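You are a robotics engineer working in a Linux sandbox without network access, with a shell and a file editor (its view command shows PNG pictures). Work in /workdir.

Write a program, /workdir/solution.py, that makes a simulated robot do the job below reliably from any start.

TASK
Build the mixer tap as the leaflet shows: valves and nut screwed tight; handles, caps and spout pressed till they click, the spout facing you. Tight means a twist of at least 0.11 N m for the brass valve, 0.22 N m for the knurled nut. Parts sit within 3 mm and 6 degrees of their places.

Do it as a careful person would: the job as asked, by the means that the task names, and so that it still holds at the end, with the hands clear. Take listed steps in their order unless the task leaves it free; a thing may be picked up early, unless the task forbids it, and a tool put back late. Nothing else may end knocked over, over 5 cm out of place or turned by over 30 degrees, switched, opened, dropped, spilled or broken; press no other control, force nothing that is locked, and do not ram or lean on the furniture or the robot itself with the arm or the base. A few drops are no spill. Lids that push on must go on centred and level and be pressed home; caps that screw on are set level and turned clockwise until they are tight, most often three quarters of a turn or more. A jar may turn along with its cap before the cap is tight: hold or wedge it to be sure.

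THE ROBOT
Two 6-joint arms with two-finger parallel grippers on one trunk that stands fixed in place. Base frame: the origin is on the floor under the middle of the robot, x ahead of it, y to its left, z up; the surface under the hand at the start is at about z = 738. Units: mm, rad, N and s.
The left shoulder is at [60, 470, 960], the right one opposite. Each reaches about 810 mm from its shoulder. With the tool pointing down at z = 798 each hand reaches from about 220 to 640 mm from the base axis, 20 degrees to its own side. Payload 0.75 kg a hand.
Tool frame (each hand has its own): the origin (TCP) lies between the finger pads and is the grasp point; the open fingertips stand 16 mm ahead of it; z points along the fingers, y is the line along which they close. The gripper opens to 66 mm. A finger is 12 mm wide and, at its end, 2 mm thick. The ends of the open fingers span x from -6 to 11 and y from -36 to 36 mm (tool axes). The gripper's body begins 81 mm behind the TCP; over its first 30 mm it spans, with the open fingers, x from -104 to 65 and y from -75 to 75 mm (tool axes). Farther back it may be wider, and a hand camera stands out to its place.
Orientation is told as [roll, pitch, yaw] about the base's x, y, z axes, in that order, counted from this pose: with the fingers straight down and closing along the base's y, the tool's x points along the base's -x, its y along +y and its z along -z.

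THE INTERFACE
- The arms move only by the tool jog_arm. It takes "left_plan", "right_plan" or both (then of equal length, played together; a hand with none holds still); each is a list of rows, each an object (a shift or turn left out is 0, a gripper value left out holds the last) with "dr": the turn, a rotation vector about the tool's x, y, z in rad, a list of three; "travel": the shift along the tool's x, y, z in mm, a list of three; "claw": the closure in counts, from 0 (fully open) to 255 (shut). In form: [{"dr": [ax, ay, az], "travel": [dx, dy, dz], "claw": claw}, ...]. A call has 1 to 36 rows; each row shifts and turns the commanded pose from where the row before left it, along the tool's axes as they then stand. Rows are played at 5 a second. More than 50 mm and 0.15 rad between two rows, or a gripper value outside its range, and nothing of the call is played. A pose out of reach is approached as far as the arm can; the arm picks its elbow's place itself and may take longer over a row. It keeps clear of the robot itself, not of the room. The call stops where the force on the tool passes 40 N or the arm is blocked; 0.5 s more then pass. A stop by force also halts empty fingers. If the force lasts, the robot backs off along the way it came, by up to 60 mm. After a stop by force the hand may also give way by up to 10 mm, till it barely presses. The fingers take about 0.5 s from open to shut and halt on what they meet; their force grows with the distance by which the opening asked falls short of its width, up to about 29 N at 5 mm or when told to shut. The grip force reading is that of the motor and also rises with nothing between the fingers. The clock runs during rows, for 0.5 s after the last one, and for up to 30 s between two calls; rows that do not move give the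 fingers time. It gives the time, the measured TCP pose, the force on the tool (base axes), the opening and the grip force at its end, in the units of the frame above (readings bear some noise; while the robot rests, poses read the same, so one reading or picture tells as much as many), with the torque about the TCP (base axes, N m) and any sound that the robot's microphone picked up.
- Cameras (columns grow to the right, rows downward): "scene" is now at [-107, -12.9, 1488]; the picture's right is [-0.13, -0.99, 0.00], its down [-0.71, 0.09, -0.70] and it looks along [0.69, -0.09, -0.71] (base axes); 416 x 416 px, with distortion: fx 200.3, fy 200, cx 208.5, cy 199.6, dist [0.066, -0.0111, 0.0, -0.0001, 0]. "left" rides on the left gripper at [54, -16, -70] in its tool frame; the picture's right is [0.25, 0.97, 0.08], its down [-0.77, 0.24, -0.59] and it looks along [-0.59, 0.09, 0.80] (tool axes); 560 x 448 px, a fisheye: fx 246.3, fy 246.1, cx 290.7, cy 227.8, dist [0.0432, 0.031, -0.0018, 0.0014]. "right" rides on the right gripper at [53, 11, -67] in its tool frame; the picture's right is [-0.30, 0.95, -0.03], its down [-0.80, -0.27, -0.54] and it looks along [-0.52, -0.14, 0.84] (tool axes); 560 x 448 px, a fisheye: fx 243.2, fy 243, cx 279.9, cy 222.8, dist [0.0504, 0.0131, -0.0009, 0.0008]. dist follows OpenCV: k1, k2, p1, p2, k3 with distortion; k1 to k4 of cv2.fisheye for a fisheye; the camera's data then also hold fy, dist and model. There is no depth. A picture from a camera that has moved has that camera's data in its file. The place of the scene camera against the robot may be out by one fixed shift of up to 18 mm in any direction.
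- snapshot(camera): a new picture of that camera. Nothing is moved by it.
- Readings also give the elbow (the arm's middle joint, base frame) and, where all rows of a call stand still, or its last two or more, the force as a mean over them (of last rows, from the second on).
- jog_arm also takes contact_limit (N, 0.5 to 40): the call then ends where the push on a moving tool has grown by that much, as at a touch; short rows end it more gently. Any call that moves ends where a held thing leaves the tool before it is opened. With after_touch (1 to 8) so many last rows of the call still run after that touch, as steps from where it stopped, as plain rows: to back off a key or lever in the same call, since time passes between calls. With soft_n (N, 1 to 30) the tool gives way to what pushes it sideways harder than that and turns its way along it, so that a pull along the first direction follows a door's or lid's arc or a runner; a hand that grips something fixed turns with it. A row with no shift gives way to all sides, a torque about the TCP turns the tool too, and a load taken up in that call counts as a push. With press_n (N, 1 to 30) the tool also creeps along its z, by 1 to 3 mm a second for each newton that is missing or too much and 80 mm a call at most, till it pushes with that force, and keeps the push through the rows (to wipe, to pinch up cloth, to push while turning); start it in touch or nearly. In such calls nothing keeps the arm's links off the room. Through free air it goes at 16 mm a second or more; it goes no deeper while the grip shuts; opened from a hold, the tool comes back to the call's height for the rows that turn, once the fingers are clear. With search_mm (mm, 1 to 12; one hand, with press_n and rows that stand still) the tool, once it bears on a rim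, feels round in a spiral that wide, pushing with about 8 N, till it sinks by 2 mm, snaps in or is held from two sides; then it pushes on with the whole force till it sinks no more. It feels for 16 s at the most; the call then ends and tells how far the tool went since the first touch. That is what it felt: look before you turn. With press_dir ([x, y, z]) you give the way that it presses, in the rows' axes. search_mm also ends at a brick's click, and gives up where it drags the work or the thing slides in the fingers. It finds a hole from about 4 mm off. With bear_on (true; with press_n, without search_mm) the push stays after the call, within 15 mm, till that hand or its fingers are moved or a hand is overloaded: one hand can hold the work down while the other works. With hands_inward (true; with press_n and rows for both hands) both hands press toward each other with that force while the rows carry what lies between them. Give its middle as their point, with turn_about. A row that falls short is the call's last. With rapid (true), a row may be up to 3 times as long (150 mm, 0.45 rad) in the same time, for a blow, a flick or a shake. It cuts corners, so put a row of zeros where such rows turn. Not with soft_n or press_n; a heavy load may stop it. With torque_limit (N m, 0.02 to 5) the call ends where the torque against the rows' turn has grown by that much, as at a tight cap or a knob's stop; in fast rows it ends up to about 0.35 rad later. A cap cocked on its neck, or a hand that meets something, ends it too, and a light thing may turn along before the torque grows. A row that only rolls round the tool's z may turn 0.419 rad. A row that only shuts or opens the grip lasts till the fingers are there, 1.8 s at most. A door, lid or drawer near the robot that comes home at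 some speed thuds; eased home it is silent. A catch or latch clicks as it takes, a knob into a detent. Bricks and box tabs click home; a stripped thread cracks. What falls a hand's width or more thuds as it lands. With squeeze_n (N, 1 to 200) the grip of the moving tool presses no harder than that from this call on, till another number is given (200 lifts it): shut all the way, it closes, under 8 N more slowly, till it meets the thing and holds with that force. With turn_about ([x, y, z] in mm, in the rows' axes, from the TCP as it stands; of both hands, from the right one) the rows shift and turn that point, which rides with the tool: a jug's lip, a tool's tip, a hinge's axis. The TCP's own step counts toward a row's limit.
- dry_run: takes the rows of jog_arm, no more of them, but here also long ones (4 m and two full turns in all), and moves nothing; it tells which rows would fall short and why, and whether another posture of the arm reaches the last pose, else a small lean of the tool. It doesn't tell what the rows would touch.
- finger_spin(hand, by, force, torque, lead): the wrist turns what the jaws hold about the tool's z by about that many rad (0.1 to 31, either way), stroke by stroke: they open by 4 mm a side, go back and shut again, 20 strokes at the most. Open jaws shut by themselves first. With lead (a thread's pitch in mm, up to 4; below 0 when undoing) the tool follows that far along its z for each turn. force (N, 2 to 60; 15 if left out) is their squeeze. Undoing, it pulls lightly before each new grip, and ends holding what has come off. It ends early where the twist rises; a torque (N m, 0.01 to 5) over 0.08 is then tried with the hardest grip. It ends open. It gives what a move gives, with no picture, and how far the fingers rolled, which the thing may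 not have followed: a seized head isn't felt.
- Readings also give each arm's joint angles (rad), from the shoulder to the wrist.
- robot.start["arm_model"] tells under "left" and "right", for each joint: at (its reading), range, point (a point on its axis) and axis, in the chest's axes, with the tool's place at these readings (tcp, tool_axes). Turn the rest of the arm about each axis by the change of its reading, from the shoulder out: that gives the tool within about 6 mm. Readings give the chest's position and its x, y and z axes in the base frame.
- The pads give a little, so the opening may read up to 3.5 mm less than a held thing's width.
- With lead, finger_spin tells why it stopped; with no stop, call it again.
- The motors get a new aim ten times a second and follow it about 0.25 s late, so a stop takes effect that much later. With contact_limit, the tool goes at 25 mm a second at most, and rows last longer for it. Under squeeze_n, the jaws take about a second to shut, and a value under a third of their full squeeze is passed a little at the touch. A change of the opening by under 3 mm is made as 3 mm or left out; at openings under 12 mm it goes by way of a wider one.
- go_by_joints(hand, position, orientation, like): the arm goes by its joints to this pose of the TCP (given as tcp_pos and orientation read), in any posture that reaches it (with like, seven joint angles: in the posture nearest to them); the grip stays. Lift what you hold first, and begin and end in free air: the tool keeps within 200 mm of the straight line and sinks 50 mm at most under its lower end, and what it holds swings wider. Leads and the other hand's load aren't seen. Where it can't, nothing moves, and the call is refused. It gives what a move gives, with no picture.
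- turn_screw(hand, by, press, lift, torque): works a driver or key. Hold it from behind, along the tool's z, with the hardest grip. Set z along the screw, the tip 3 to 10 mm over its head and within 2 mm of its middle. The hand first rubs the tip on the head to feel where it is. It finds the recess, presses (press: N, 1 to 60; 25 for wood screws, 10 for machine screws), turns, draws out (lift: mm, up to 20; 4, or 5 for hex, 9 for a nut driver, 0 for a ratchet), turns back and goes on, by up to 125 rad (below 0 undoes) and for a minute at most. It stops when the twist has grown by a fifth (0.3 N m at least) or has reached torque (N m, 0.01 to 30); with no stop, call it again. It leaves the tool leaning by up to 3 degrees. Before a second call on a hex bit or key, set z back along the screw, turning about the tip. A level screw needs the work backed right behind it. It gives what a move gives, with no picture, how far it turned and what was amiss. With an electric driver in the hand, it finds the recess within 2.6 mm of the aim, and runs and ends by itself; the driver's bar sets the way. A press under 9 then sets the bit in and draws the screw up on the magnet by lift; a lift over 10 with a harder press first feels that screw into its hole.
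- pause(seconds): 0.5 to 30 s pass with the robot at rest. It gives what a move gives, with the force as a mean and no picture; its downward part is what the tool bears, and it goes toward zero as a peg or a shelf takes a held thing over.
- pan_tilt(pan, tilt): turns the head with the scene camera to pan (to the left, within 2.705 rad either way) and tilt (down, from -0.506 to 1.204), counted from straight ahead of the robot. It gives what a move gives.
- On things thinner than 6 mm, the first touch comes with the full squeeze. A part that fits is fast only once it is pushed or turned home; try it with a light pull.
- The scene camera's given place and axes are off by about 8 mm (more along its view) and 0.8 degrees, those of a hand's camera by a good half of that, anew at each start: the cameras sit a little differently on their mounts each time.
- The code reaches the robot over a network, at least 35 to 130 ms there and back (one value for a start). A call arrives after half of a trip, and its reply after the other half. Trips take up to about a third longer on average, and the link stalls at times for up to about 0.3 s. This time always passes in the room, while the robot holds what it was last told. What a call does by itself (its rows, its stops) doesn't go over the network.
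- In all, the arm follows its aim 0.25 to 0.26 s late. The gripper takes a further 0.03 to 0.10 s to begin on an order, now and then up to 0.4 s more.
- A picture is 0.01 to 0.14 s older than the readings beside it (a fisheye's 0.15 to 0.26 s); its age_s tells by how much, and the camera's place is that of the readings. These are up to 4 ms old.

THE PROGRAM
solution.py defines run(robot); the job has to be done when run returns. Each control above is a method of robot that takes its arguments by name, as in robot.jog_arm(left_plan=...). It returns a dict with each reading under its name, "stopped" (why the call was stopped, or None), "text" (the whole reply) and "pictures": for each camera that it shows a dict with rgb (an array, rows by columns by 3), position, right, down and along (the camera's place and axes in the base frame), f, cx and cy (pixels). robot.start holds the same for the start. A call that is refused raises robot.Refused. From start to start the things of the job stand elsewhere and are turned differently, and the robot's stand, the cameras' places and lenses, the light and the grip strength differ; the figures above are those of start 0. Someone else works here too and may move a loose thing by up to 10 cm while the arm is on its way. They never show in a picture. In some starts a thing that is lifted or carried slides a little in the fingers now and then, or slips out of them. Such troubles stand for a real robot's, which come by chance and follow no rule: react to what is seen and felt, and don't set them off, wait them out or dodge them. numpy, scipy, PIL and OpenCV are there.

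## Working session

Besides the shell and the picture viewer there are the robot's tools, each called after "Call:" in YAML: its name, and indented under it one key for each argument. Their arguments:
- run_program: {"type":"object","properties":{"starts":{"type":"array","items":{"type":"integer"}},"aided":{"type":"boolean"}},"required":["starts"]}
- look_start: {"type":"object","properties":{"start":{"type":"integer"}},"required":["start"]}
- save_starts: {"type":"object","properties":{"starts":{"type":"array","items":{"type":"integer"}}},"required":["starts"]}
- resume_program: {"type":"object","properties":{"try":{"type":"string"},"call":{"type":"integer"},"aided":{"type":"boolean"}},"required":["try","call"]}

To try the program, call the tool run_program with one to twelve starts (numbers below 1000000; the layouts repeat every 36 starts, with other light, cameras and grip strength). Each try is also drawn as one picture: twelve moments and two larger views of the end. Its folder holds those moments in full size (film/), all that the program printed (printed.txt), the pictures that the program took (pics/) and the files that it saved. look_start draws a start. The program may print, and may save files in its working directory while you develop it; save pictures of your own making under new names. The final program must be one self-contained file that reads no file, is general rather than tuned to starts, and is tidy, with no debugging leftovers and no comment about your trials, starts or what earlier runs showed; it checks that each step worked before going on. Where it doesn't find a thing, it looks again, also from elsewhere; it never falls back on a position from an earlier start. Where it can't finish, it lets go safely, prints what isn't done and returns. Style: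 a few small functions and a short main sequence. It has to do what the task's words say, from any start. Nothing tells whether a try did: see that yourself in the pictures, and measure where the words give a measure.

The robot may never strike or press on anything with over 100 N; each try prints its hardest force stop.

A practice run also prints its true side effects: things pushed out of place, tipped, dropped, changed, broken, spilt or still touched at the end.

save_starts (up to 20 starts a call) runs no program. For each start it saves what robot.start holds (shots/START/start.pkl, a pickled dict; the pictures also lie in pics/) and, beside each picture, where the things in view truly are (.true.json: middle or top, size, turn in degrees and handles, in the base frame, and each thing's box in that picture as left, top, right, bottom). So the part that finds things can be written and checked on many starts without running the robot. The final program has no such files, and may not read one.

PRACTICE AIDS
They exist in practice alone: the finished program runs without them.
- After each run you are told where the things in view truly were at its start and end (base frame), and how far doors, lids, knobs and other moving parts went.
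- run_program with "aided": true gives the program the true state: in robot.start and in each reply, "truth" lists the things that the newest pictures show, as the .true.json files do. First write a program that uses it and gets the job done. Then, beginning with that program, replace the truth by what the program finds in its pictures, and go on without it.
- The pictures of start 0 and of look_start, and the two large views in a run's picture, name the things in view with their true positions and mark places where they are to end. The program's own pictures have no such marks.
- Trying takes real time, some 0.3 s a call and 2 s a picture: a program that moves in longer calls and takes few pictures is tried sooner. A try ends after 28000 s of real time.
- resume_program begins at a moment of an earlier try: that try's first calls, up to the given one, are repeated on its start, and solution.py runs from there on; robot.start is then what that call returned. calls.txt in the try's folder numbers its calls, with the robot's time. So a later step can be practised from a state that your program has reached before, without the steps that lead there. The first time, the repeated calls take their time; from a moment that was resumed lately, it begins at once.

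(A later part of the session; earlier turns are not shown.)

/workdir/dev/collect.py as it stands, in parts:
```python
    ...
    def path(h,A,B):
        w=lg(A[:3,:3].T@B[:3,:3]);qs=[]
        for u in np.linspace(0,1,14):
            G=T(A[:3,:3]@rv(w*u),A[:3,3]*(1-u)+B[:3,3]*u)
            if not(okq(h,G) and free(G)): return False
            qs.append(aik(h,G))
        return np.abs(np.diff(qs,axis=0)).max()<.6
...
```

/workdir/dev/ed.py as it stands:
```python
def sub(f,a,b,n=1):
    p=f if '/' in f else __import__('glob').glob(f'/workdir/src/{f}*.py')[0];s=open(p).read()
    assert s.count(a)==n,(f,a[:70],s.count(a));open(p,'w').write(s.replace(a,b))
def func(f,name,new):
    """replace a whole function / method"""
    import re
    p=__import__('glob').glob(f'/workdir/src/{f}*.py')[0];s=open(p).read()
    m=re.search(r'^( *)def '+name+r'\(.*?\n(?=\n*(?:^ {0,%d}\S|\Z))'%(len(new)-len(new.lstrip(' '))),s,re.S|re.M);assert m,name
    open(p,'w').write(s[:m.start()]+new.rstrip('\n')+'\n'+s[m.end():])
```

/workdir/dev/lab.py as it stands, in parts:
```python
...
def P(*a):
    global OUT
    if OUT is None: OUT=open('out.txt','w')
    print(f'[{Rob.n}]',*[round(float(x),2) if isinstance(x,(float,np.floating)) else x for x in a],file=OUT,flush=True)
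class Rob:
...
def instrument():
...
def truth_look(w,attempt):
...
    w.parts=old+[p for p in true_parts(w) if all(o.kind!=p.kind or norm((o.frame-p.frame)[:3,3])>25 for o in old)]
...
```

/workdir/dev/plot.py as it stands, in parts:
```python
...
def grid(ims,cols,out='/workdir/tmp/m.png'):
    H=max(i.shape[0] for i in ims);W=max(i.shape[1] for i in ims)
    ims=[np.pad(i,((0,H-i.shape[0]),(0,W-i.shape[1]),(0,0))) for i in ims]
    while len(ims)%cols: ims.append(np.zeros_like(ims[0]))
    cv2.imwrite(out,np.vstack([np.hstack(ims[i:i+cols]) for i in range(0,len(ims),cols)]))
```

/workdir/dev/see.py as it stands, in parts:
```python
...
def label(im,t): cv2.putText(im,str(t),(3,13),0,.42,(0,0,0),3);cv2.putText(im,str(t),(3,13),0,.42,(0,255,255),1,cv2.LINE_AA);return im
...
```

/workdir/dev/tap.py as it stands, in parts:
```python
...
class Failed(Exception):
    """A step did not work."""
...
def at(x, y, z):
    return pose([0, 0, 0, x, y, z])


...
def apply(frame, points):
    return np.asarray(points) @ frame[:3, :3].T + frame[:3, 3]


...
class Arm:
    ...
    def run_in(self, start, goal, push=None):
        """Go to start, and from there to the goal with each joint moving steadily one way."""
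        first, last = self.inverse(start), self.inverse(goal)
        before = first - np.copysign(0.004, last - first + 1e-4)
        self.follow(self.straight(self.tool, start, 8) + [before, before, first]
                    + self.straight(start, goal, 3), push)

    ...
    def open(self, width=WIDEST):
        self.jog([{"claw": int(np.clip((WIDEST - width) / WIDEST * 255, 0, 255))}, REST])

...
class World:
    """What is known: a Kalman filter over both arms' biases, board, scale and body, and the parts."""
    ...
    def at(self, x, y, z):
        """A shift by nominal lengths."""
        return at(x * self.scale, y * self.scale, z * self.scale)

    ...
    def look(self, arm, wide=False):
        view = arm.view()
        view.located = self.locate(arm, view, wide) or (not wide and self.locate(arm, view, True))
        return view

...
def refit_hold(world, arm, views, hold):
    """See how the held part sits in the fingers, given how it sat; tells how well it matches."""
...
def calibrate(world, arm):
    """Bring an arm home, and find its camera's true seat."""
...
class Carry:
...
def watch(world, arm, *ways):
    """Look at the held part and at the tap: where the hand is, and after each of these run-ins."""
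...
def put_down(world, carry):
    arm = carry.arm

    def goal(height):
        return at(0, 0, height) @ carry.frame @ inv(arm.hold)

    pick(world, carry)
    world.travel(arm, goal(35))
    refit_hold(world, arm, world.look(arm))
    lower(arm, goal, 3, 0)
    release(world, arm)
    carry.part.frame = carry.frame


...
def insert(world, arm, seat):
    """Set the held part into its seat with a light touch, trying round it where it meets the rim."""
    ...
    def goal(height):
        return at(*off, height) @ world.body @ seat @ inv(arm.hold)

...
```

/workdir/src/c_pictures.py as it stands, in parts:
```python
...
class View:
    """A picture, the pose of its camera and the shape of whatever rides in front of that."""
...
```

```bash
cd /workdir && cat src/i_assembly.py; cat dev/lab.py; cat dev/sum.py dev/lg.sh dev/ed.py dev/build.py dev/stub_aided.py dev/see.py
```

```text
# ---------------------------------------------------------------- building the tap

STEPS = [("ring", -80), ("ring", 80), ("valve", -80), ("valve", 80), ("cover", -80), ("cover", 80),
         ("bush", 0), ("nut", 0), ("handle", -80), ("handle", 80), ("cap", -80), ("cap", 80), ("spout", 0)]


def seats_of(world, kind, x):
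    """The poses on the body in which a part may be set down."""
    return [world.at(x, 0, KINDS[kind].rest) @ rz(i * pi / 12) for i in range(4 if kind == "valve" else 1)]


def fetch(world, kind, x):
    """Take a part so that it can go on its seat; if need be, lay it down elsewhere first."""
    for _ in range(4):
        parts = [arm.held for arm in world.arms if arm.held] or world.loose(kind, kind == "cap" and x < 0)
        seats = [world.body @ seat for seat in seats_of(world, kind, x)]
        carry = min((best_carry(world, part, beginnings(world, part), seats) for part in parts),
                    key=lambda carry: min(carry.cost, 99) + norm((carry.part.frame - seats[0])[:2, 3]) / 50)
        if carry.cost < np.inf:
            seat = inv(world.body) @ carry.frame
            pick(world, carry)
            return carry.arm, seat
        put_down(world, best_relay(world, carry.part, seats))
    raise Failed(f"the {kind} can't be brought to its seat")


def insert(world, arm, seat):
    """Set the held part into its seat with a light touch, trying round it where it meets the rim."""
    kind = KINDS[arm.held.kind]
    depth, off = (kind.entry - kind.rest) * world.scale, (0, 0)

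    def goal(height):
        return at(*off, height) @ world.body @ seat @ inv(arm.hold)

    world.travel(arm, goal(depth + 35))
    watch(world, arm)
    arm.clicked = False
    for attempt in range(12):
        off = around(1, 0.7 * np.sqrt(attempt), phase=2.4 * attempt)[0, :2]
        arm.run_in(goal(depth + 14), goal(depth + 5))
        watch(world, arm)
        arm.settle(goal(depth + 14), goal(depth + 4), 0.9)
        height = lower(arm, goal, depth, 0)
        if height < max(2, depth / 2) or arm.clicked:
            break
        arm.move(at(0, 0, 8) @ arm.tool, 4, push=0)
    else:
        raise Failed(f"the {arm.held.kind} does not go in")
    for _ in range(3 if kind.sides <= 4 else 0):
        watch(world, arm)
        if arm.clicked or abs(yaw_of(goal(0) @ inv(arm.tool))) < 0.035:
            break
        arm.move(goal(height + 1), 4, push=0)


def push_home(arm, most):
    """Push down harder and harder, till it clicks or has sunk that far."""
    start = arm.tool
    for push in (5, 8, 11, 14, 17, 20, 23, 26, 29, 32):
        sunk = (start - arm.tool)[2, 3]
        if arm.clicked or arm.stopped or sunk > most or arm.force[2] > 36:
            return
        arm.move(at(0, 0, -sunk) @ start, push=push)


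def inspect(world, arm, part):
    """Look at a part on the tap; tells the height of its foot. One that sits askew counts as loose."""
    support = refit(world, part, [world.look(arm)], (0.03, 0.03, 0.05, 0.7, 0.7, 3))
    seen = inv(world.body) @ part.frame
    if support < 0.33 or norm((seen - part.seat)[:2, 3]) > 3.5 or seen[2, 2] < np.cos(0.15):
        part.seat, part.fast = None, False
        raise Failed(f"the {part.kind} is not in its seat")
    part.seat = flat(*part.seat[:2, 3], seen[2, 3], yaw_of(seen))
    part.frame = world.body @ part.seat
    return seen[2, 3] / world.scale


def arm_over(world, part):
    return min(world.arms, key=lambda arm: norm(part.frame[:3, 3] - arm.shoulder))


def screw(world, part):
    """Turn a part clockwise, stroke by stroke, until it is tight."""
    kind, arm = KINDS[part.kind], arm_over(world, part)
    height, width = kind.grips[0]
    width *= np.cos(pi / kind.sides)
    grips = [pinching(world.at(0, 0, height), i * pi / 3) @ at(PINCH[0], 0, 0) for i in range(6)]
    grip = min(grips, key=lambda grip: abs((arm.inverse(part.frame @ grip) - arm.bias)[5] + 2.35))

    def goal(rise):
        return at(0, 0, rise) @ world.body @ part.seat @ grip

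    arm.open()
    world.travel(arm, goal(50))
    world.look(arm)
    arm.run_in(goal(35), goal(20))
    world.look(arm)
    loose = None
    for _ in range(12):
        arm.settle(goal(10), goal(0), 1)
        arm.shut()
        if not -4.5 < arm.width - width * world.scale < 3.5:
            raise Failed(f"the fingers missed the {part.kind}")
        arm.move(arm.tool, push=3)
        first = arm.angles[5]
        arm.roll(0.3, 0.1, torque_limit=0.12)
        loose = np.clip(arm.twist, 0, 0.2) if loose is None else loose
        if not arm.stopped:
            arm.roll(2.55 - arm.aim[5], 0.145, torque_limit=0.12)
        for _ in range(10 if arm.stopped else 0):
            if arm.twist < loose + kind.twist:
                arm.roll(0.035, 0.1)
        part.fast = arm.twist > loose + kind.twist
        turned = arm.angles[5] - first
        sunk = min(1.8 * turned / (2 * pi), part.seat[2, 3] - kind.level * world.scale)
        part.seat = at(0, 0, -sunk) @ part.seat @ rz(-turned)
        arm.open()
        if part.fast:
            break
        back = (arm.angles[5] + 2.9) // (pi / 3) * pi / 3
        arm.relax()
        arm.roll(-back, 0.4)
        grip = grip @ rz(-back)
    arm.move(at(0, 0, 45) @ arm.tool)
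    arm.anchor()
    return arm


def press(world, part):
    """Press on a part's top with the fingertips."""
    kind, arm = KINDS[part.kind], arm_over(world, part)
    grips = np.array([world.at(0, 0, kind.height) @ rz(i * pi / 6) @ ry(lean) @ DOWN @ at(-3.5, 0, -16)
                      for i in range(12) for lean in (0, 0.15)])
    grip = grips[strain(arm, part.frame @ grips).argmin()]

    def goal(height):
        return at(0, 0, height) @ part.frame @ grip

    arm.open(kind.press_width * world.scale)
    world.travel(arm, goal(35))
    world.look(arm)
    arm.settle(goal(16), goal(5), 0.9)
    arm.clicked = False
    arm.run_in(goal(16), goal(-1), push=0)
    push_home(arm, part.seat[2, 3] - kind.level * world.scale + 3)
    sunk = np.clip((goal(0) - arm.tool)[2, 3], 0, part.seat[2, 3] - kind.level * world.scale)
    part.seat, part.fast = at(0, 0, -sunk) @ part.seat, True
    arm.relax()
    arm.move(at(0, 0, 35) @ arm.tool)
    arm.anchor()
    arm.open()
    return arm


def mount(world, name, x):
    """One step of the leaflet: put the part on, make it fast and check it."""
    kind = KINDS[name]
    part = next((part for part in world.parts
                 if part.kind == name and part.seat is not None and abs(part.seat[0, 3] - x) < 20), None)
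    if part is None:
        arm, seat = fetch(world, name, x)
        part = arm.held
        insert(world, arm, seat)
        if kind.clicks:
            push_home(arm, 8)
        release(world, arm)
        part.seat, part.fast = seat, kind.clicks and arm.clicked
        level = inspect(world, arm, part)
    if not part.fast and (kind.twist or kind.press_width):
        level = inspect(world, screw(world, part) if kind.twist else press(world, part), part)
        part.fast &= level < kind.level + 3
        if not part.fast:
            raise Failed(f"the {name} is not home")
    elif not part.fast and (kind.clicks or level > kind.level + 3.5):
        part.seat = None
        raise Failed(f"the {name} is not home")


def back_off(world):
    """Free both hands of whatever they touch, keeping only a part that is truly held."""
    for arm in world.arms:
        arm.relax()
        arm.held, arm.busy = arm.held if arm.width > 3 else None, False
        if norm((arm.tool - arm.home)[:3, 3]) > 60:
            if not arm.held:
                arm.open(arm.width + 12)
            arm.move(at(0, 0, 40) @ arm.tool if arm.held else arm.tool @ at(0, 0, -40), push=0)
        arm.anchor()


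def persist(world, job, *details):
    """Do a job; where it fails, look round afresh and try again."""
    for attempt in range(5):
        try:
            if attempt:
                back_off(world)
                look_round(world, attempt)
            return job(world, *details)
        except Failed as trouble:
            print(f"{trouble}; trying again")
    raise Failed("it failed five times")


def run(robot):
    world, left = World(robot), list(STEPS)
    try:
        for arm in world.arms:
            calibrate(world, arm)
        look_round(world, 0)
        world.berth = world.board
        persist(world, swing_spout)
        persist(world, face_front)
        while left:
            persist(world, mount, *left[0])
            left.pop(0)
        persist(world, put_back)
    except (Failed, robot.Refused) as trouble:
        print(f"Stopped: {trouble}. Not done:", ", ".join(name for name, _ in left))
    for arm in world.arms:
        world.travel(arm, arm.home)
import sys,pickle,os,time,traceback
import tap
from tap import *
np.set_printoptions(precision=1,suppress=True,linewidth=190)
NAME={'trim ring':'ring','nylon bush':'bush','knurled nut':'nut','valve cover':'cover','red cap':'cap','blue cap':'cap','cross handle':'handle','brass valve':'valve','curved spout':'spout'}
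OUT=None;W=[None]
def P(*a):
    global OUT
    if OUT is None: OUT=open('out.txt','w')
    print(f'[{Rob.n}]',*[round(float(x),2) if isinstance(x,(float,np.floating)) else x for x in a],file=OUT,flush=True)
class Rob:
    n=0;truth=[];last=None;t=0
    def __init__(s,robot,n=0): s.r=robot;s.start=robot.start;s.Refused=robot.Refused;Rob.n=n;Rob.truth=robot.start.get('truth',[]);s.seen=list(Rob.truth)
    def __getattr__(s,name):
        def call(**kw):
            r=getattr(s.r,name)(**kw);Rob.n+=1;Rob.last=r;Rob.t=r.get('t',Rob.t)
            if 'truth' in r: Rob.truth=r['truth'];s.seen+=r['truth']
            extra=[l for l in r['text'].split('\n') if not l.startswith(('t:','left_','right_','chest','head','left joints','right joints','stops so far','truth'))] if name!='snapshot' else []
            if extra: P('   >>',name,' / '.join(extra).split('; the commanded')[0][:230])
            return r
        return call
def keep(w,tag,*more):
    r=w.robot;w.robot=None
    for a in w.arms: a.robot=None
    pickle.dump((Rob.n,w,*more),open(f'state_{tag}.pkl','wb'));w.robot=r
    for a in w.arms: a.robot=r
def restore(robot,path):
    n,w=pickle.load(open(path,'rb'))[:2];w.robot=Rob(robot,n);W[0]=w
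    for a in w.arms: a.robot=w.robot
    return w
def true_parts(w):
    seen=w.robot.seen;b=[t for t in seen if t['name']=='tap parts board'][-1];off=w.board[:3,3]-[*b['centre'][:2],b['foot_top_z'][0]+12*w.scale];out=[]
    for t in seen[::-1]:
        k=NAME.get(t['name'])
        if not k: continue
        if k=='spout': F=w.board@w.at(345,20.5,2)@rz(np.radians(t['yaw']-b['yaw']))@rx(.05)
        else: F=at(*(t['centre']+off))@rz(np.radians(t['yaw']))@rx(np.radians(t['tilt']))@w.at(0,0,-KINDS[k].height/2)
        same=[p for p in out if p.kind==k]
        if len(same)<KINDS[k].count and all(norm((p.frame-F)[:3,3])>25 for p in same): out.append(Part(k,F,'red' in t['name']))
    return out
def rel(name,near=None):
    """truth of a thing in the body's frame"""
    b=[t for t in Rob.truth if t['name']=='tap body']
    if not b: return ''
    b=b[0];B=inv(at(*b['centre'][:2],b['foot_top_z'][0])@rz(np.radians(b['yaw'])));s=b['size'][0]/260
    L=[(apply(B,[*t['centre'][:2],t['foot_top_z'][0]])/s,t['yaw']-b['yaw'],t['tilt']) for t in Rob.truth if NAME.get(t['name'])==name]
    if near is not None: L=sorted(L,key=lambda l:norm(l[0][:2]-near[:2]))[:1]
    return 'T'+' '.join(f'{l[0]} y{l[1]:.0f} t{l[2]}' for l in L)
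def show(M): return np.r_[M[:3,3],np.degrees(turn_of(M))]
def onbody(w,F):
    M=inv(w.body)@F;return f'{M[:3,3]/w.scale} y{np.degrees(yaw_of(M)):.0f} t{np.degrees(np.arccos(min(1,M[2,2]))):.1f}'
def where(w,p,F=None):
    F=p.frame if F is None else F;return f'{p.kind} {onbody(w,F)} '+rel(p.kind,(inv(w.body)@F)[:3,3])
def inhand(a): return where(W[0],a.held,a.tool@a.hold) if a.held else ''
def hook(name,before=None,after=None,owner=tap):
    f=getattr(owner,name)
    def g(*a,**k):
        if before: before(*a,**k)
        t=time.process_time();r=f(*a,**k);g.cpu=time.process_time()-t
        if after: after(r,*a,**k)
        return r
    setattr(owner,name,g)
def tb(): return [(t['centre'][:2],t['yaw'],t['tilt']) for t in Rob.truth if t['name'] in('tap body','tap parts board')]
def lean(M): return int(round(np.degrees(np.arccos(np.clip(-M[2,2],-1,1)))))
def instrument():
    tap.print=lambda *a:P('!!',*a)
    hook('__init__',after=lambda r,w,robot:W.__setitem__(0,w),owner=World)
    hook('locate',after=lambda r,w,a,v,wide:r or P('   locate failed',v.fit.support,[(len(f),round(float(f.sum()/(len(f)+.01)),2)) for f in v.fit.found]),owner=World)
    hook('winding',after=lambda r,*a:P('   winding',len(r)),owner=Route)
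    hook('calibrate',after=lambda r,*a:P('calibrate',r))
    hook('mount',before=lambda w,k,x:(P('==',k,x,'t',Rob.t),keep(w,Rob.n)))
    hook('face_front',before=lambda w:(P('== body t',Rob.t),keep(w,Rob.n)))
    est=lambda w:(w.state[17:19],np.degrees(wrap(w.state[19])),w.state[12:14],np.degrees(wrap(w.state[15])),tb())
    hook('plan_turn',before=lambda w,a:keep(w,Rob.n),after=lambda r,w,a:P('turn',np.degrees(a),'from',(inv(w.board)@w.body)[:2,3],'to',(inv(w.board)@r[0][-1])[:2,3],r[0][-1][:2,3],[p.kind for p in r[1]]))
    hook('slide_board',before=lambda w,g:P('slide by',(g-w.board)[:2,3],'to',g[:2,3]),after=lambda r,w,g:P('slid',*est(w)))
    hook('carry_body',after=lambda r,w,*a:P('carried',*est(w)))
    hook('follow',after=lambda r,a,path,push=None:push and push<0 and P('   pull',push,a.force,a.twist,a.width,(a.tool-a.forward(path[-1]))[:2,3],a.tool[2,3]),owner=Arm)
    hook('relax',before=lambda a:norm(a.force)>18 and P('   relax from',a.force,a.twist,a.width),owner=Arm)
    hook('pick',before=lambda w,c:P('pick',c.arm.side,'cost',c.cost,'leans',lean(c.part.frame@c.grip),lean(c.frame@c.grip),where(w,c.part)),after=lambda r,w,c:P('   got',c.arm.width-c.width,show(c.grip@c.arm.hold)))
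    hook('best_relay',after=lambda r,w,*a:P('relay to',onbody(w,r.frame),'cpu',tap.best_relay.cpu))
    hook('refit',after=lambda r,w,p,v,s:len(v)==1 and (P('   refit',r,where(w,p)),keep(w,Rob.n)))
    hook('refit_hold',after=lambda r,w,a,v:(P('   hold',r,v.fit.support,a.hold[:3,3],inhand(a)),keep(w,Rob.n)))
    hook('lower',after=lambda r,a,g,s,e:P('   lower',r,'of',s,a.force,inhand(a)))
    hook('push_home',after=lambda r,a,m:P('   push',a.clicked,a.force,inhand(a)))
    hook('shut',after=lambda r,a:P('   shut',a.width,Rob.last[a.side+'_gripper_force'],a.force),owner=Arm)
    hook('inspect',after=lambda r,w,a,p:P('   level',r-KINDS[p.kind].level,p.fast))
    hook('roll',after=lambda r,a,ang,*x,**k:ang>0 and P('   roll',ang,a.angles[5],'tw',a.twist,a.width,a.force),owner=Arm)
    def saveviews(r,w,*a):
        P('survey',len(r),np.array([v.fit.support for v in r])*100//1,w.state[12:]);keep(w,f'survey{Rob.n}',[(v.lens,v.frame,v.cover) for v in r],true_parts(w) if Rob.truth else None,w.robot.seen[-600:])
    hook('survey',after=saveviews)
def truth_look(w,attempt):
    if not w.scale: P('overview',w.overview());w.parts=[Part('spout',w.board@w.at(345,20.5,2)@rx(.05))]
    w.read_labels(tap.survey(w));old=[p for p in w.parts if p.seat is not None or p in [a.held for a in w.arms]]
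    w.parts=old+[p for p in true_parts(w) if all(o.kind!=p.kind or norm((o.frame-p.frame)[:3,3])>25 for o in old)]
def go(robot,state=None,first=0):
    instrument()
    try:
        if state is None: return tap.run(Rob(robot))
        w=restore(robot,'/workdir/runs/'+state)
        if first<0: tap.persist(w,tap.face_front)
        for s in STEPS[max(first,0):]: tap.persist(w,tap.mount,*s)
        tap.persist(w,tap.put_back)
        for a in w.arms: w.travel(a,a.home)
    except Exception: P('!! CRASH',traceback.format_exc())
    finally: P('END t',Rob.t,'cpu',time.process_time())
import sys,re,glob
for run in sys.argv[1:]:
    L=open(run+'/out.txt').read().split('\n');print('#####',run.split('/')[-1],'grip',next((l.split()[3] for l in L if '   shut' in l),''));line='';last='';tw=0
    def flush():
        global line
        if line: print(line)
        line=''
    for i,l in enumerate(L):
        t=l.split()
        if len(t)<2: continue
        if t[1]=='==': line+=f' |{t[0]}{t[2]}'
        elif t[1]=='pick': line+=f' {t[2][0].upper()}'+(f'{t[6]}/{t[7]}' if int(t[6])+int(t[7])>20 else '')
        elif t[1]=='relay': line+=' relay'
        elif t[1]=='lower': line+='.'
        elif t[1]=='roll': tw=t[5]
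        elif t[1]=='refit': last=l
        elif t[1]=='push': line+=f' push{t[2][0]}'+re.search(r'(-?\d+)\.\d* *\]',l)[1]
        elif t[1]=='level':
            m=re.search(r'T\[(.*)\] y(\S+) t(\S+)',last);line+=f' lv{float(t[2]):.0f}'+(f' tw{tw}' if tw else '');tw=0
            if m and re.search('handle|spout',last): line+=f' y{(int(m[2])+45)%90-45}t{m[3]}'
        elif t[1]=='slid': line+=' slid'
        elif t[1]=='turn': line+=f' turn{float(t[2]):.0f}'
        elif t[1]=='winding': line+=' wind'
        elif t[1]=='locate': line+='?'
        elif t[1]=='!!' or t[1]=='END' or (t[1]=='>>' and not re.search('snap$|torque grew',l)):
            flush();print('  ',l[:150])
            if 'CRASH' in l: print('\n'.join(L[i+1:][-9:]))
    flush()
#!/bin/sh
# lg run from to
awk -v a=$2 -v b=$3 '{n=substr($1,2)+0; if(n>=a&&n<=b) print}' /workdir/runs/$1/out.txt | sed 's/   */ /g' | cut -c1-${4:-170}
def sub(f,a,b,n=1):
    p=f if '/' in f else __import__('glob').glob(f'/workdir/src/{f}*.py')[0];s=open(p).read()
    assert s.count(a)==n,(f,a[:70],s.count(a));open(p,'w').write(s.replace(a,b))
def func(f,name,new):
    """replace a whole function / method"""
    import re
    p=__import__('glob').glob(f'/workdir/src/{f}*.py')[0];s=open(p).read()
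    m=re.search(r'^( *)def '+name+r'\(.*?\n(?=\n*(?:^ {0,%d}\S|\Z))'%(len(new)-len(new.lstrip(' '))),s,re.S|re.M);assert m,name
    open(p,'w').write(s[:m.start()]+new.rstrip('\n')+'\n'+s[m.end():])
import glob,sys
src='\n\n'.join(open(f).read() for f in sorted(glob.glob('/workdir/src/*.py')))
open('/workdir/dev/tap.py','w').write(src)
if 'final' in sys.argv: open('/workdir/solution.py','w').write(src)
import sys;sys.path.insert(0,'/workdir/dev')
import lab
lab.tap.look_round=lab.truth_look
def run(robot): lab.go(robot)
import json,glob,pickle
from tap import *;from plot import grid,panel
np.set_printoptions(precision=2,suppress=True,linewidth=190)
def pic(run,call):
    """picture taken at (or last before) this call"""
    calls=[l.split() for l in open(f'{run}/calls.txt') if l[0].isdigit()];later=sum(int(c[0])>call and c[-1]=='snapshot' for c in calls)
    F=sorted(glob.glob(f'{run}/pics/*.png'),key=lambda f:int(f.split('/')[-1].split('_')[0]));f=F[-1-later]
    p=json.load(open(f[:-3]+'json'));p['rgb']=cv2.imread(f)[...,::-1].copy();p['file']=f;return p
def crop(v,target,half=40,n=400,pts=(),up=(0,0,1)):
    d=np.array(target)-v.eye;L=norm(d);z=d/L;x=np.cross(z,up);x/=norm(x);y=np.cross(z,x)
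    g=(np.arange(n)+.5)/n*2*half-half;Q=np.array(target)+g[None,:,None]*x+g[:,None,None]*y
    im=sample(v.lens['rgb'],v.project(apply(inv(v.frame),Q)),cv2.INTER_CUBIC)[...,::-1]
    im=np.clip(im*(225/np.percentile(v.lens['rgb'],97)),0,255).astype('u1').copy()
    for k,Pt in enumerate(pts):
        u=np.reshape(Pt,(-1,3))-v.eye;u=u/(u@z)[:,None]*L
        for a in (np.c_[u@x,u@y]+half)/(2*half)*n-.5:
            if np.abs(a).max()<3000: cv2.circle(im,tuple(np.round(a*4).astype(int)),4,[(0,255,0),(0,0,255),(255,0,255),(255,255,0)][k%4],-1,cv2.LINE_AA,2)
    return im
def label(im,t): cv2.putText(im,str(t),(3,13),0,.42,(0,0,0),3);cv2.putText(im,str(t),(3,13),0,.42,(0,255,255),1,cv2.LINE_AA);return im
def dots(w,v,kind,F,others=Shape()):
    M=F@scaled(w.scale);return apply(M,v.outline(SHAPES[kind],M,others)[:,0])
def state(run,tag):
    n,w=pickle.load(open(f'{run}/state_{tag}.pkl','rb'));p=pic(run,n);v=View(p);a=[a for a in w.arms if a.side in p['file'][-12:]][0];v.frame=a.tool@a.mount;return w,a,v
def top(w,title='',k=.5):
    im=np.full((300,560,3),255,'u1');c=w.board[:2,3];Q=lambda p:(int(280-(p[1]-c[1])*k),int(160-(p[0]-c[0])*k))
    poly=lambda F,pts,col:cv2.polylines(im,[np.array([Q(p) for p in apply(F@scaled(w.scale),[(*a,0) for a in pts])])],True,col,1)
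    for a in w.arms:
        for r in (555,600): cv2.circle(im,Q(a.shoulder),int(r*k),(220,220,255),1)
    poly(w.board,oblong(0,0,390,150),(100,160,200));poly(w.body,oblong(0,0,130,55),(0,0,0));poly(w.body,oblong(-80,-42,25,9),(0,0,255));poly(w.board,oblong(0,187,350,2),(180,180,180))
    for _,m,r in w.shape('board',w.board).solids[1:]: cv2.circle(im,Q(m),int(r*k),(100,160,200),1)
    for p in w.standing():
        if p.seat is None:
            for e in w.shape(p.kind,p.frame).edges[::3,0]: im[np.clip(Q(e)[1],0,299),np.clip(Q(e)[0],0,559)]=(0,120,0)
            cv2.putText(im,p.kind[:2],Q(p.frame[:3,3]+[25,15,0]),0,.35,(200,0,0),1)
    for a in w.arms:
        for e in apply(a.tool,w.load_points(a)): cv2.circle(im,Q(e),0,(200,0,200),1)
    cv2.rectangle(im,(0,0),(559,299),(0,0,0));cv2.putText(im,title,(3,13),0,.42,(0,0,0),1);return im
```

```bash
cd /workdir && export OMP_NUM_THREADS=1 OPENBLAS_NUM_THREADS=1 && python - <<'E'
import sys;sys.path.insert(0,'dev')
from ed import *
func('g','watch','''def watch(world, arm, *moves):
    """Look at the held part and at the tap: from where the hand is, and after each of these moves."""
    hold, views = arm.hold, []
    for move in (None, *moves):
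        if move:
            move()
        views.append(world.look(arm))
        if not views[-1].located:
            raise Failed("the tap is not where it was")
        if arm.width < 3 or refit_hold(world, arm, views, hold) < 0.3:
            raise Failed(f"the {arm.held.kind} has slipped")
''')
sub('g','refit_hold(world, arm, world.look(arm))','refit_hold(world, arm, [world.look(arm)], arm.hold)')
sub('i','''    watch(world, arm)
    arm.clicked = False
''','''    arm.clicked = False
''')
sub('i','''        arm.run_in(goal(depth + 14), goal(depth + 5))
        watch(world, arm)
''','''        watch(world, arm, lambda: arm.run_in(goal(depth + 14), goal(depth + 5)))
''')
sub('i','arm.move(at(0, 0, 8) @ arm.tool, 4, push=0)','arm.move(at(0, 0, 30) @ arm.tool, 4, push=0)')
sub('/workdir/dev/lab.py',"lambda r,w,a,v:(P('   hold',r,v.fit.support,","lambda r,w,a,v,h:(P('   hold',r,v[-1].fit.support,")
E
python dev/build.py; ls -la runs/*/state_survey* ; cat dev/plot.py; cat tmp/layouts.py; ls shots/0 shots/0/pics; du -sh runs; df -h . | tail -1
```

```text
-rw-r--r-- 1 agent agent     9724 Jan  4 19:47 runs/009_start25/state_survey.pkl
-rw-r--r-- 1 agent agent     9754 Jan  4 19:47 runs/009_start26/state_survey.pkl
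-rw-r--r-- 1 agent agent     9721 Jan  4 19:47 runs/009_start29/state_survey.pkl
-rw-r--r-- 1 agent agent     9725 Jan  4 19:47 runs/009_start7/state_survey.pkl
-rw-r--r-- 1 agent agent     9867 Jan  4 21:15 runs/018_start25/state_survey.pkl
-rw-r--r-- 1 agent agent     9872 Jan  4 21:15 runs/018_start7/state_survey.pkl
-rw-r--r-- 1 agent agent 13725866 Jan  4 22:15 runs/021_start14/state_survey54.pkl
-rw-r--r-- 1 agent agent 13728315 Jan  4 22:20 runs/021_start23/state_survey182.pkl
-rw-r--r-- 1 agent agent 13728310 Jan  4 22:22 runs/021_start23/state_survey244.pkl
-rw-r--r-- 1 agent agent 13728323 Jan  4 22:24 runs/021_start23/state_survey305.pkl
-rw-r--r-- 1 agent agent 13728313 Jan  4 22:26 runs/021_start23/state_survey367.pkl
-rw-r--r-- 1 agent agent 13725740 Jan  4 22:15 runs/021_start23/state_survey54.pkl
-rw-r--r-- 1 agent agent 13726177 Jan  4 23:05 runs/026_start21/state_survey54.pkl
-rw-r--r-- 1 agent agent 13729546 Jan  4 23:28 runs/026_start21/state_survey624.pkl
-rw-r--r-- 1 agent agent 13729589 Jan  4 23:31 runs/026_start21/state_survey712.pkl
-rw-r--r-- 1 agent agent 13729704 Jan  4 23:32 runs/026_start21/state_survey757.pkl
-rw-r--r-- 1 agent agent 10703520 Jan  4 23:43 runs/026_start25/state_survey1028.pkl
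-rw-r--r-- 1 agent agent 13726140 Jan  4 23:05 runs/026_start25/state_survey54.pkl
-rw-r--r-- 1 agent agent 13729230 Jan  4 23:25 runs/026_start25/state_survey595.pkl
-rw-r--r-- 1 agent agent 13729435 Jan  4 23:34 runs/026_start25/state_survey792.pkl
-rw-r--r-- 1 agent agent 12973062 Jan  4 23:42 runs/026_start25/state_survey983.pkl
-rw-r--r-- 1 agent agent 13727426 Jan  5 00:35 runs/028_start16/state_survey490.pkl
-rw-r--r-- 1 agent agent 13727493 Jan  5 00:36 runs/028_start16/state_survey537.pkl
-rw-r--r-- 1 agent agent 13724286 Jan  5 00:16 runs/028_start16/state_survey54.pkl
-rw-r--r-- 1 agent agent 13727493 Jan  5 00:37 runs/028_start16/state_survey584.pkl
-rw-r--r-- 1 agent agent 13727493 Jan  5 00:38 runs/028_start16/state_survey631.pkl
-rw-r--r-- 1 agent agent 13726841 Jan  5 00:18 runs/028_start28/state_survey118.pkl
-rw-r--r-- 1 agent agent 13727231 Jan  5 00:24 runs/028_start28/state_survey286.pkl
-rw-r--r-- 1 agent agent 13724277 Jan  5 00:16 runs/028_start28/state_survey54.pkl
-rw-r--r-- 1 agent agent 13725333 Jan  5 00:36 runs/028_start28/state_survey586.pkl
-rw-r--r-- 1 agent agent 13724303 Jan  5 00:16 runs/028_start32/state_survey54.pkl
-rw-r--r-- 1 agent agent 13728179 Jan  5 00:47 runs/028_start32/state_survey737.pkl
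-rw-r--r-- 1 agent agent 13726837 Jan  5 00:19 runs/028_start9/state_survey125.pkl
-rw-r--r-- 1 agent agent 13726852 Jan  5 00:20 runs/028_start9/state_survey172.pkl
-rw-r--r-- 1 agent agent 13726848 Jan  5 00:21 runs/028_start9/state_survey219.pkl
-rw-r--r-- 1 agent agent 13726849 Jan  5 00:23 runs/028_start9/state_survey266.pkl
-rw-r--r-- 1 agent agent 13724265 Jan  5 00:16 runs/028_start9/state_survey54.pkl
import numpy as np,cv2
COL=[(200,0,0),(0,0,220),(0,150,0),(0,140,220),(160,0,160),(120,120,0),(0,0,0)]
def panel(series,title='',W=380,H=260,lines=True):
    im=np.full((H,W,3),255,'u1');xs=np.concatenate([np.asarray(s[0],float) for s in series]);ys=np.concatenate([np.asarray(s[1],float) for s in series])
    x0,x1,y0,y1=xs.min(),xs.max()+1e-9,ys.min(),ys.max()+1e-9
    P=lambda x,y:(int(40+(x-x0)/(x1-x0)*(W-50)),int(H-20-(y-y0)/(y1-y0)*(H-40)))
    if y0<0<y1: cv2.line(im,P(x0,0),P(x1,0),(200,200,200))
    if x0<0<x1: cv2.line(im,P(0,y0),P(0,y1),(200,200,200))
    for k,(x,y) in enumerate(series):
        pts=[P(a,b) for a,b in zip(x,y)]
        if lines: cv2.polylines(im,[np.array(pts)],False,COL[k%7],1,cv2.LINE_AA)
        for p in pts: cv2.circle(im,p,2,COL[k%7],-1)
    for t,p in((title,(60,12)),(f'{y1:.3g}',(0,24)),(f'{y0:.3g}',(0,H-20)),(f'{x0:.3g}',(30,H-4)),(f'{x1:.3g}',(W-45,H-4))): cv2.putText(im,t,p,0,.4,(0,0,0),1,cv2.LINE_AA)
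    cv2.rectangle(im,(0,0),(W-1,H-1),(180,180,180));return im
def grid(ims,cols,out='/workdir/tmp/m.png'):
    H=max(i.shape[0] for i in ims);W=max(i.shape[1] for i in ims)
    ims=[np.pad(i,((0,H-i.shape[0]),(0,W-i.shape[1]),(0,0))) for i in ims]
    while len(ims)%cols: ims.append(np.zeros_like(ims[0]))
    cv2.imwrite(out,np.vstack([np.hstack(ims[i:i+cols]) for i in range(0,len(ims),cols)]))
import json,sys,numpy as np,cv2
def things(s):
    seen={}
    for c in ['scene','right','left']:
        for t in json.load(open(f'/workdir/shots/{s}/pics/000_{c}.true.json'))['things']:
            seen[(t['name'],tuple(t['centre']))]=t
    return list(seen.values())
if __name__=='__main__':
    ims=[]
    col={'tap body':(60,60,60),'brass valve':(0,180,220),'cross handle':(200,0,200),'valve cover':(0,160,0),'nylon bush':(255,200,0),'knurled nut':(0,0,0),'trim ring':(128,128,128),'red cap':(0,0,255),'blue cap':(255,0,0),'curved spout':(100,100,0),'tap parts board':(100,160,200),'tap leaflet':(200,200,200)}
    for s in range(36):
        T=things(s); im=np.full((260,480,3),255,'u1')
        P=lambda p:(int(220-p[1]*0.42),int(330-p[0]*0.42))
        for sy in (470,-470): cv2.circle(im,P((60,sy)),int(585*.42),(220,220,255),1)
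        b=[t for t in T if t['name']=='tap parts board'][0]; y=np.radians(b['yaw']); Rb=np.array([[np.cos(y),-np.sin(y)],[np.sin(y),np.cos(y)]]); sc=b['size'][0]/747
        line=f"{s:2d} n={len(T)} board {b['centre'][:2]} z{b['foot_top_z'][0]} yaw{b['yaw']} s={sc:.3f} "
        for t in T:
            y=np.radians(t['yaw']);R=np.array([[np.cos(y),-np.sin(y)],[np.sin(y),np.cos(y)]]);c=np.array(t['centre'][:2]);sz=t['size']
            if t['name']=='brass valve': sz=[sz[0],sz[2]]
            if t['name'] in('tap body','brass valve','tap parts board','curved spout','tap leaflet'):
                pts=[P(c+R@(np.array(k)*sz[:2]/2)) for k in [(1,1),(1,-1),(-1,-1),(-1,1)]]
                cv2.polylines(im,[np.array(pts)],True,col[t['name']],1)
                if t['name']=='tap body': cv2.line(im,pts[1],pts[2],(0,0,255),2)
            else: cv2.circle(im,P(c),int(sz[0]*.21),col.get(t['name'],(0,255,255)),1)
            if t['name']=='tap body': line+=f"body {t['centre'][:2]} yaw{t['yaw']} "
            if (t['name'] not in('brass valve','curved spout') and t['tilt']>0) or (t['name']=='brass valve' and t['tilt']!=90) or t['name'] not in col: line+=f"[{t['name']} tilt {t['tilt']}] "
            elif t['foot_top_z'][0]<b['foot_top_z'][0]+4 and t['name'] not in('tap parts board','tap leaflet'): line+=f"({t['name']} off) "
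        print(line)
        cv2.putText(im,str(s),(5,20),0,0.7,(0,0,0),2);cv2.rectangle(im,(0,0),(479,259),(0,0,0))
        ims.append(im)
    for k in range(2):
        cv2.imwrite(f'/workdir/tmp/lay{k}.png',np.vstack([np.hstack(ims[k*18+i*3:k*18+i*3+3]) for i in range(6)]))
shots/0:
pics
start.pkl

shots/0/pics:
000_left.json
000_left.png
000_left.true.json
000_right.json
000_right.png
000_right.true.json
000_scene.json
000_scene.png
000_scene.true.json
1.9G	runs
/dev/vda        252G  3.5G   78G   5% /
```

```bash
cd /workdir && python - <<'E'
import json,glob
for t in json.load(open(glob.glob('shots/9/pics/*scene.true.json')[0])): print(t)
E
```

```text
time_s
things
```

```bash
cd /workdir && export OMP_NUM_THREADS=1 OPENBLAS_NUM_THREADS=1 && cat >> dev/see.py <<'E'
def load_survey(f):
    n,w,V,parts,seen=pickle.load(open(f,'rb'));views=[]
    for l,F,c in V:
        v=View(l);v.frame=F;v.cover=c;views.append(v)
    return w,views,parts,seen
E
cd dev && python - <<'E'
from see import *
w,V,parts,seen=load_survey('../runs/028_start9/state_survey54.pkl')
grid([label(v.lens['rgb'][...,::-1].copy(),i) for i,v in enumerate(V) if i in(0,2,4,7,12,14)],3)
for t in seen[-14:]: print(t)
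for v in V: print(apply(inv(w.board),v.eye),(inv(w.board)@v.frame)[:3,2])
E
```

```text
{'name': 'trim ring', 'centre': [371.0, 137.0, 764.0], 'size': [43.0, 43.0, 8.0], 'yaw': -86.0, 'tilt': 0, 'foot_top_z': [760.0, 768.0]}
{'name': 'valve cover', 'centre': [521.0, 149.0, 765.0], 'size': [35.0, 35.0, 26.0], 'yaw': -11.0, 'tilt': 0, 'foot_top_z': [752.0, 778.0]}
{'name': 'trim ring', 'centre': [393.0, -215.0, 764.0], 'size': [43.0, 43.0, 8.0], 'yaw': -86.0, 'tilt': 0, 'foot_top_z': [760.0, 768.0]}
{'name': 'valve cover', 'centre': [314.0, -59.0, 759.0], 'size': [35.0, 35.0, 26.0], 'yaw': -148.0, 'tilt': 20, 'foot_top_z': [739.0, 780.0]}
{'name': 'nylon bush', 'centre': [453.0, 354.0, 754.0], 'size': [30.0, 30.0, 26.0], 'yaw': 122.0, 'tilt': 0, 'foot_top_z': [741.0, 767.0]}
{'name': 'brass valve', 'centre': [326.0, -104.0, 753.0], 'size': [24.0, 20.0, 50.0], 'yaw': 139.0, 'tilt': 81, 'foot_top_z': [734.0, 772.0]}
{'name': 'cross handle', 'centre': [478.0, 227.0, 764.0], 'size': [52.0, 52.0, 23.0], 'yaw': -154.0, 'tilt': 0, 'foot_top_z': [752.0, 775.0]}
{'name': 'brass valve', 'centre': [350.0, -269.0, 762.0], 'size': [24.0, 20.0, 50.0], 'yaw': -121.0, 'tilt': 90, 'foot_top_z': [752.0, 773.0]}
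{'name': 'cross handle', 'centre': [587.0, -340.0, 764.0], 'size': [52.0, 52.0, 23.0], 'yaw': 10.0, 'tilt': 0, 'foot_top_z': [752.0, 775.0]}
{'name': 'knurled nut', 'centre': [533.0, 352.0, 758.0], 'size': [40.0, 40.0, 23.0], 'yaw': -147.0, 'tilt': 18, 'foot_top_z': [739.0, 777.0]}
{'name': 'curved spout', 'centre': [462.0, -355.0, 839.0], 'size': [24.0, 112.0, 174.0], 'yaw': -86.0, 'tilt': 3, 'foot_top_z': [750.0, 929.0]}
{'name': 'tap parts board', 'centre': [470.0, -33.0, 760.0], 'size': [724.0, 278.0, 39.0], 'yaw': -86.0, 'tilt': 0, 'foot_top_z': [741.0, 780.0]}
{'name': 'tap leaflet', 'centre': [800.0, 13.0, 874.0], 'size': [420.0, 193.0, 265.0], 'yaw': -105.0, 'tilt': 0, 'foot_top_z': [741.0, 1006.0]}
{'name': 'blue tray', 'centre': [514.0, 717.0, 760.0], 'size': [200.0, 292.0, 39.0], 'yaw': -74.0, 'tilt': 0, 'foot_top_z': [741.0, 780.0]}
[-127.94  -44.28  192.79] [ 0.06  0.71 -0.7 ]
[ -27.63 -150.23  208.93] [-0.11  0.54 -0.83]
[-200.3  -149.96  213.38] [-0.1   0.54 -0.84]
[-380.08 -153.85  214.64] [-0.1   0.54 -0.83]
[-422.67  -25.4   216.14] [-0.1   0.54 -0.84]
[-253.26  -23.13  213.83] [-0.1   0.54 -0.83]
[-364.74   94.35  215.52] [-0.1   0.54 -0.84]
[-223.57   54.34  202.16] [ 0.01  0.7  -0.71]
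[-104.71   27.2   181.84] [ 0.15  0.8  -0.58]
[ 67.32 -29.89 223.55] [ 0.23  0.49 -0.84]
[  17.97 -171.2   223.03] [ 0.18  0.5  -0.85]
[ 189.76 -172.93  226.65] [ 0.18  0.49 -0.85]
[ 378.11 -225.25  210.19] [ 0.16  0.69 -0.71]
[411.08 -39.07 286.93] [ 0.18  0.5  -0.85]
[241.08 -38.51 325.61] [ 0.18  0.5  -0.85]
[349.85  81.44 227.24] [ 0.18  0.49 -0.85]
[201.7   30.48 209.14] [ 0.11  0.68 -0.72]
[ 82.95  -3.93 184.8 ] [-0.03  0.8  -0.6 ]
```

View /workdir/tmp/m.png

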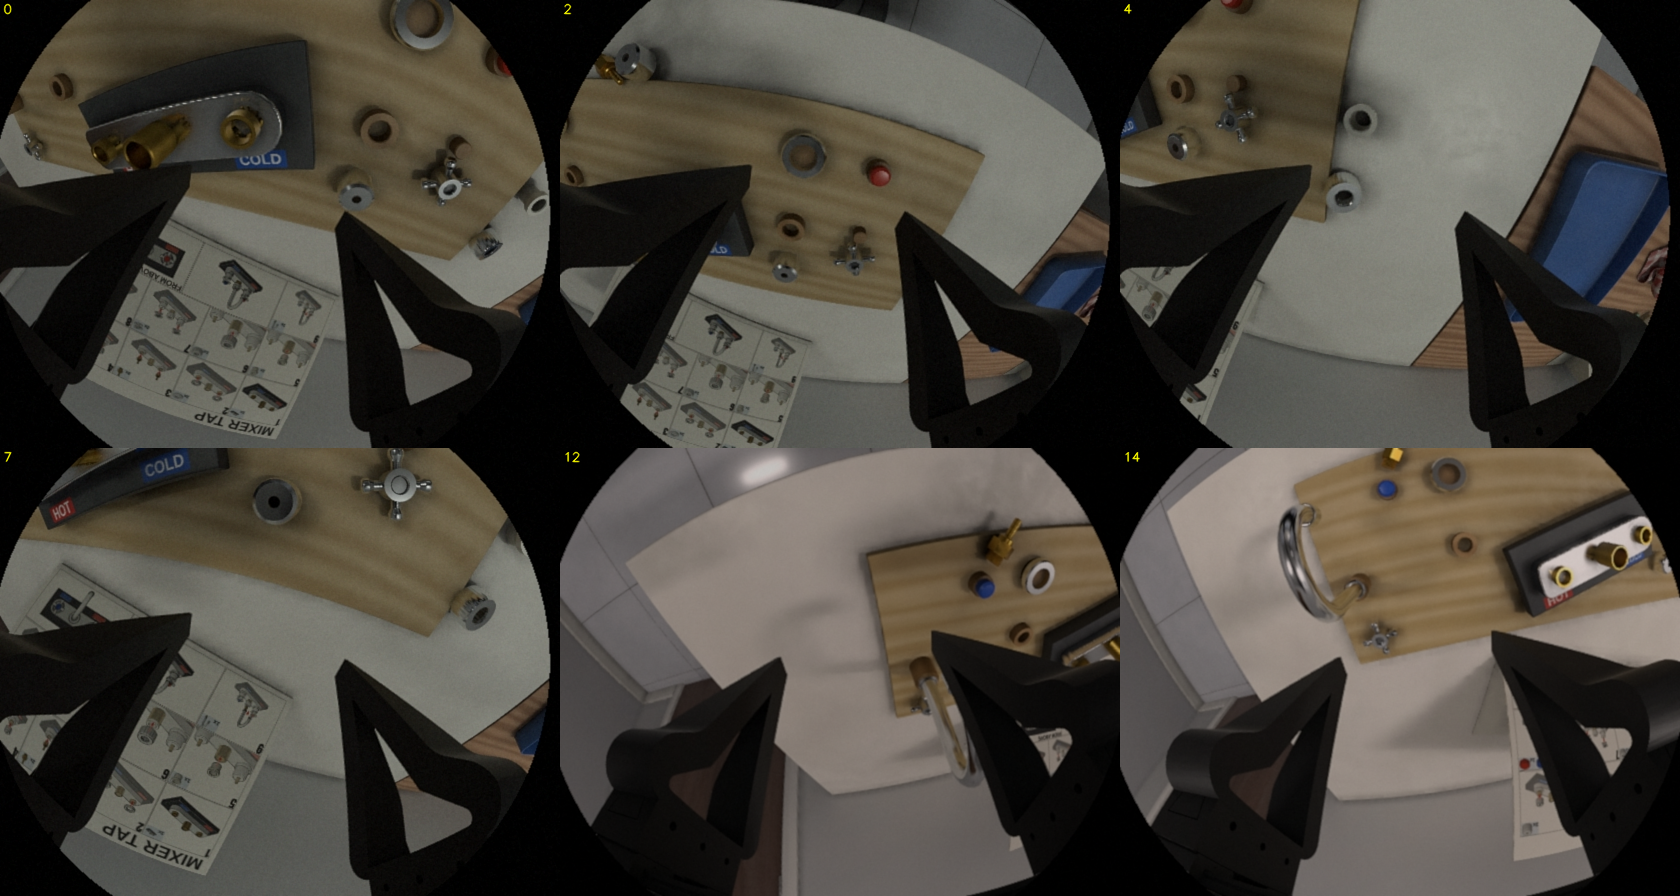

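```bash
cd /workdir && cat > dev/stub_survey.py <<'E'
import sys;sys.path.insert(0,'/workdir/dev')
import lab
from lab import *
def run(robot):
    lab.instrument();w=tap.World(Rob(robot))
    for a in w.arms: tap.calibrate(w,a)
    lab.truth_look(w,0)
E
cp dev/stub_survey.py solution.py
```

```text
(no output)
```

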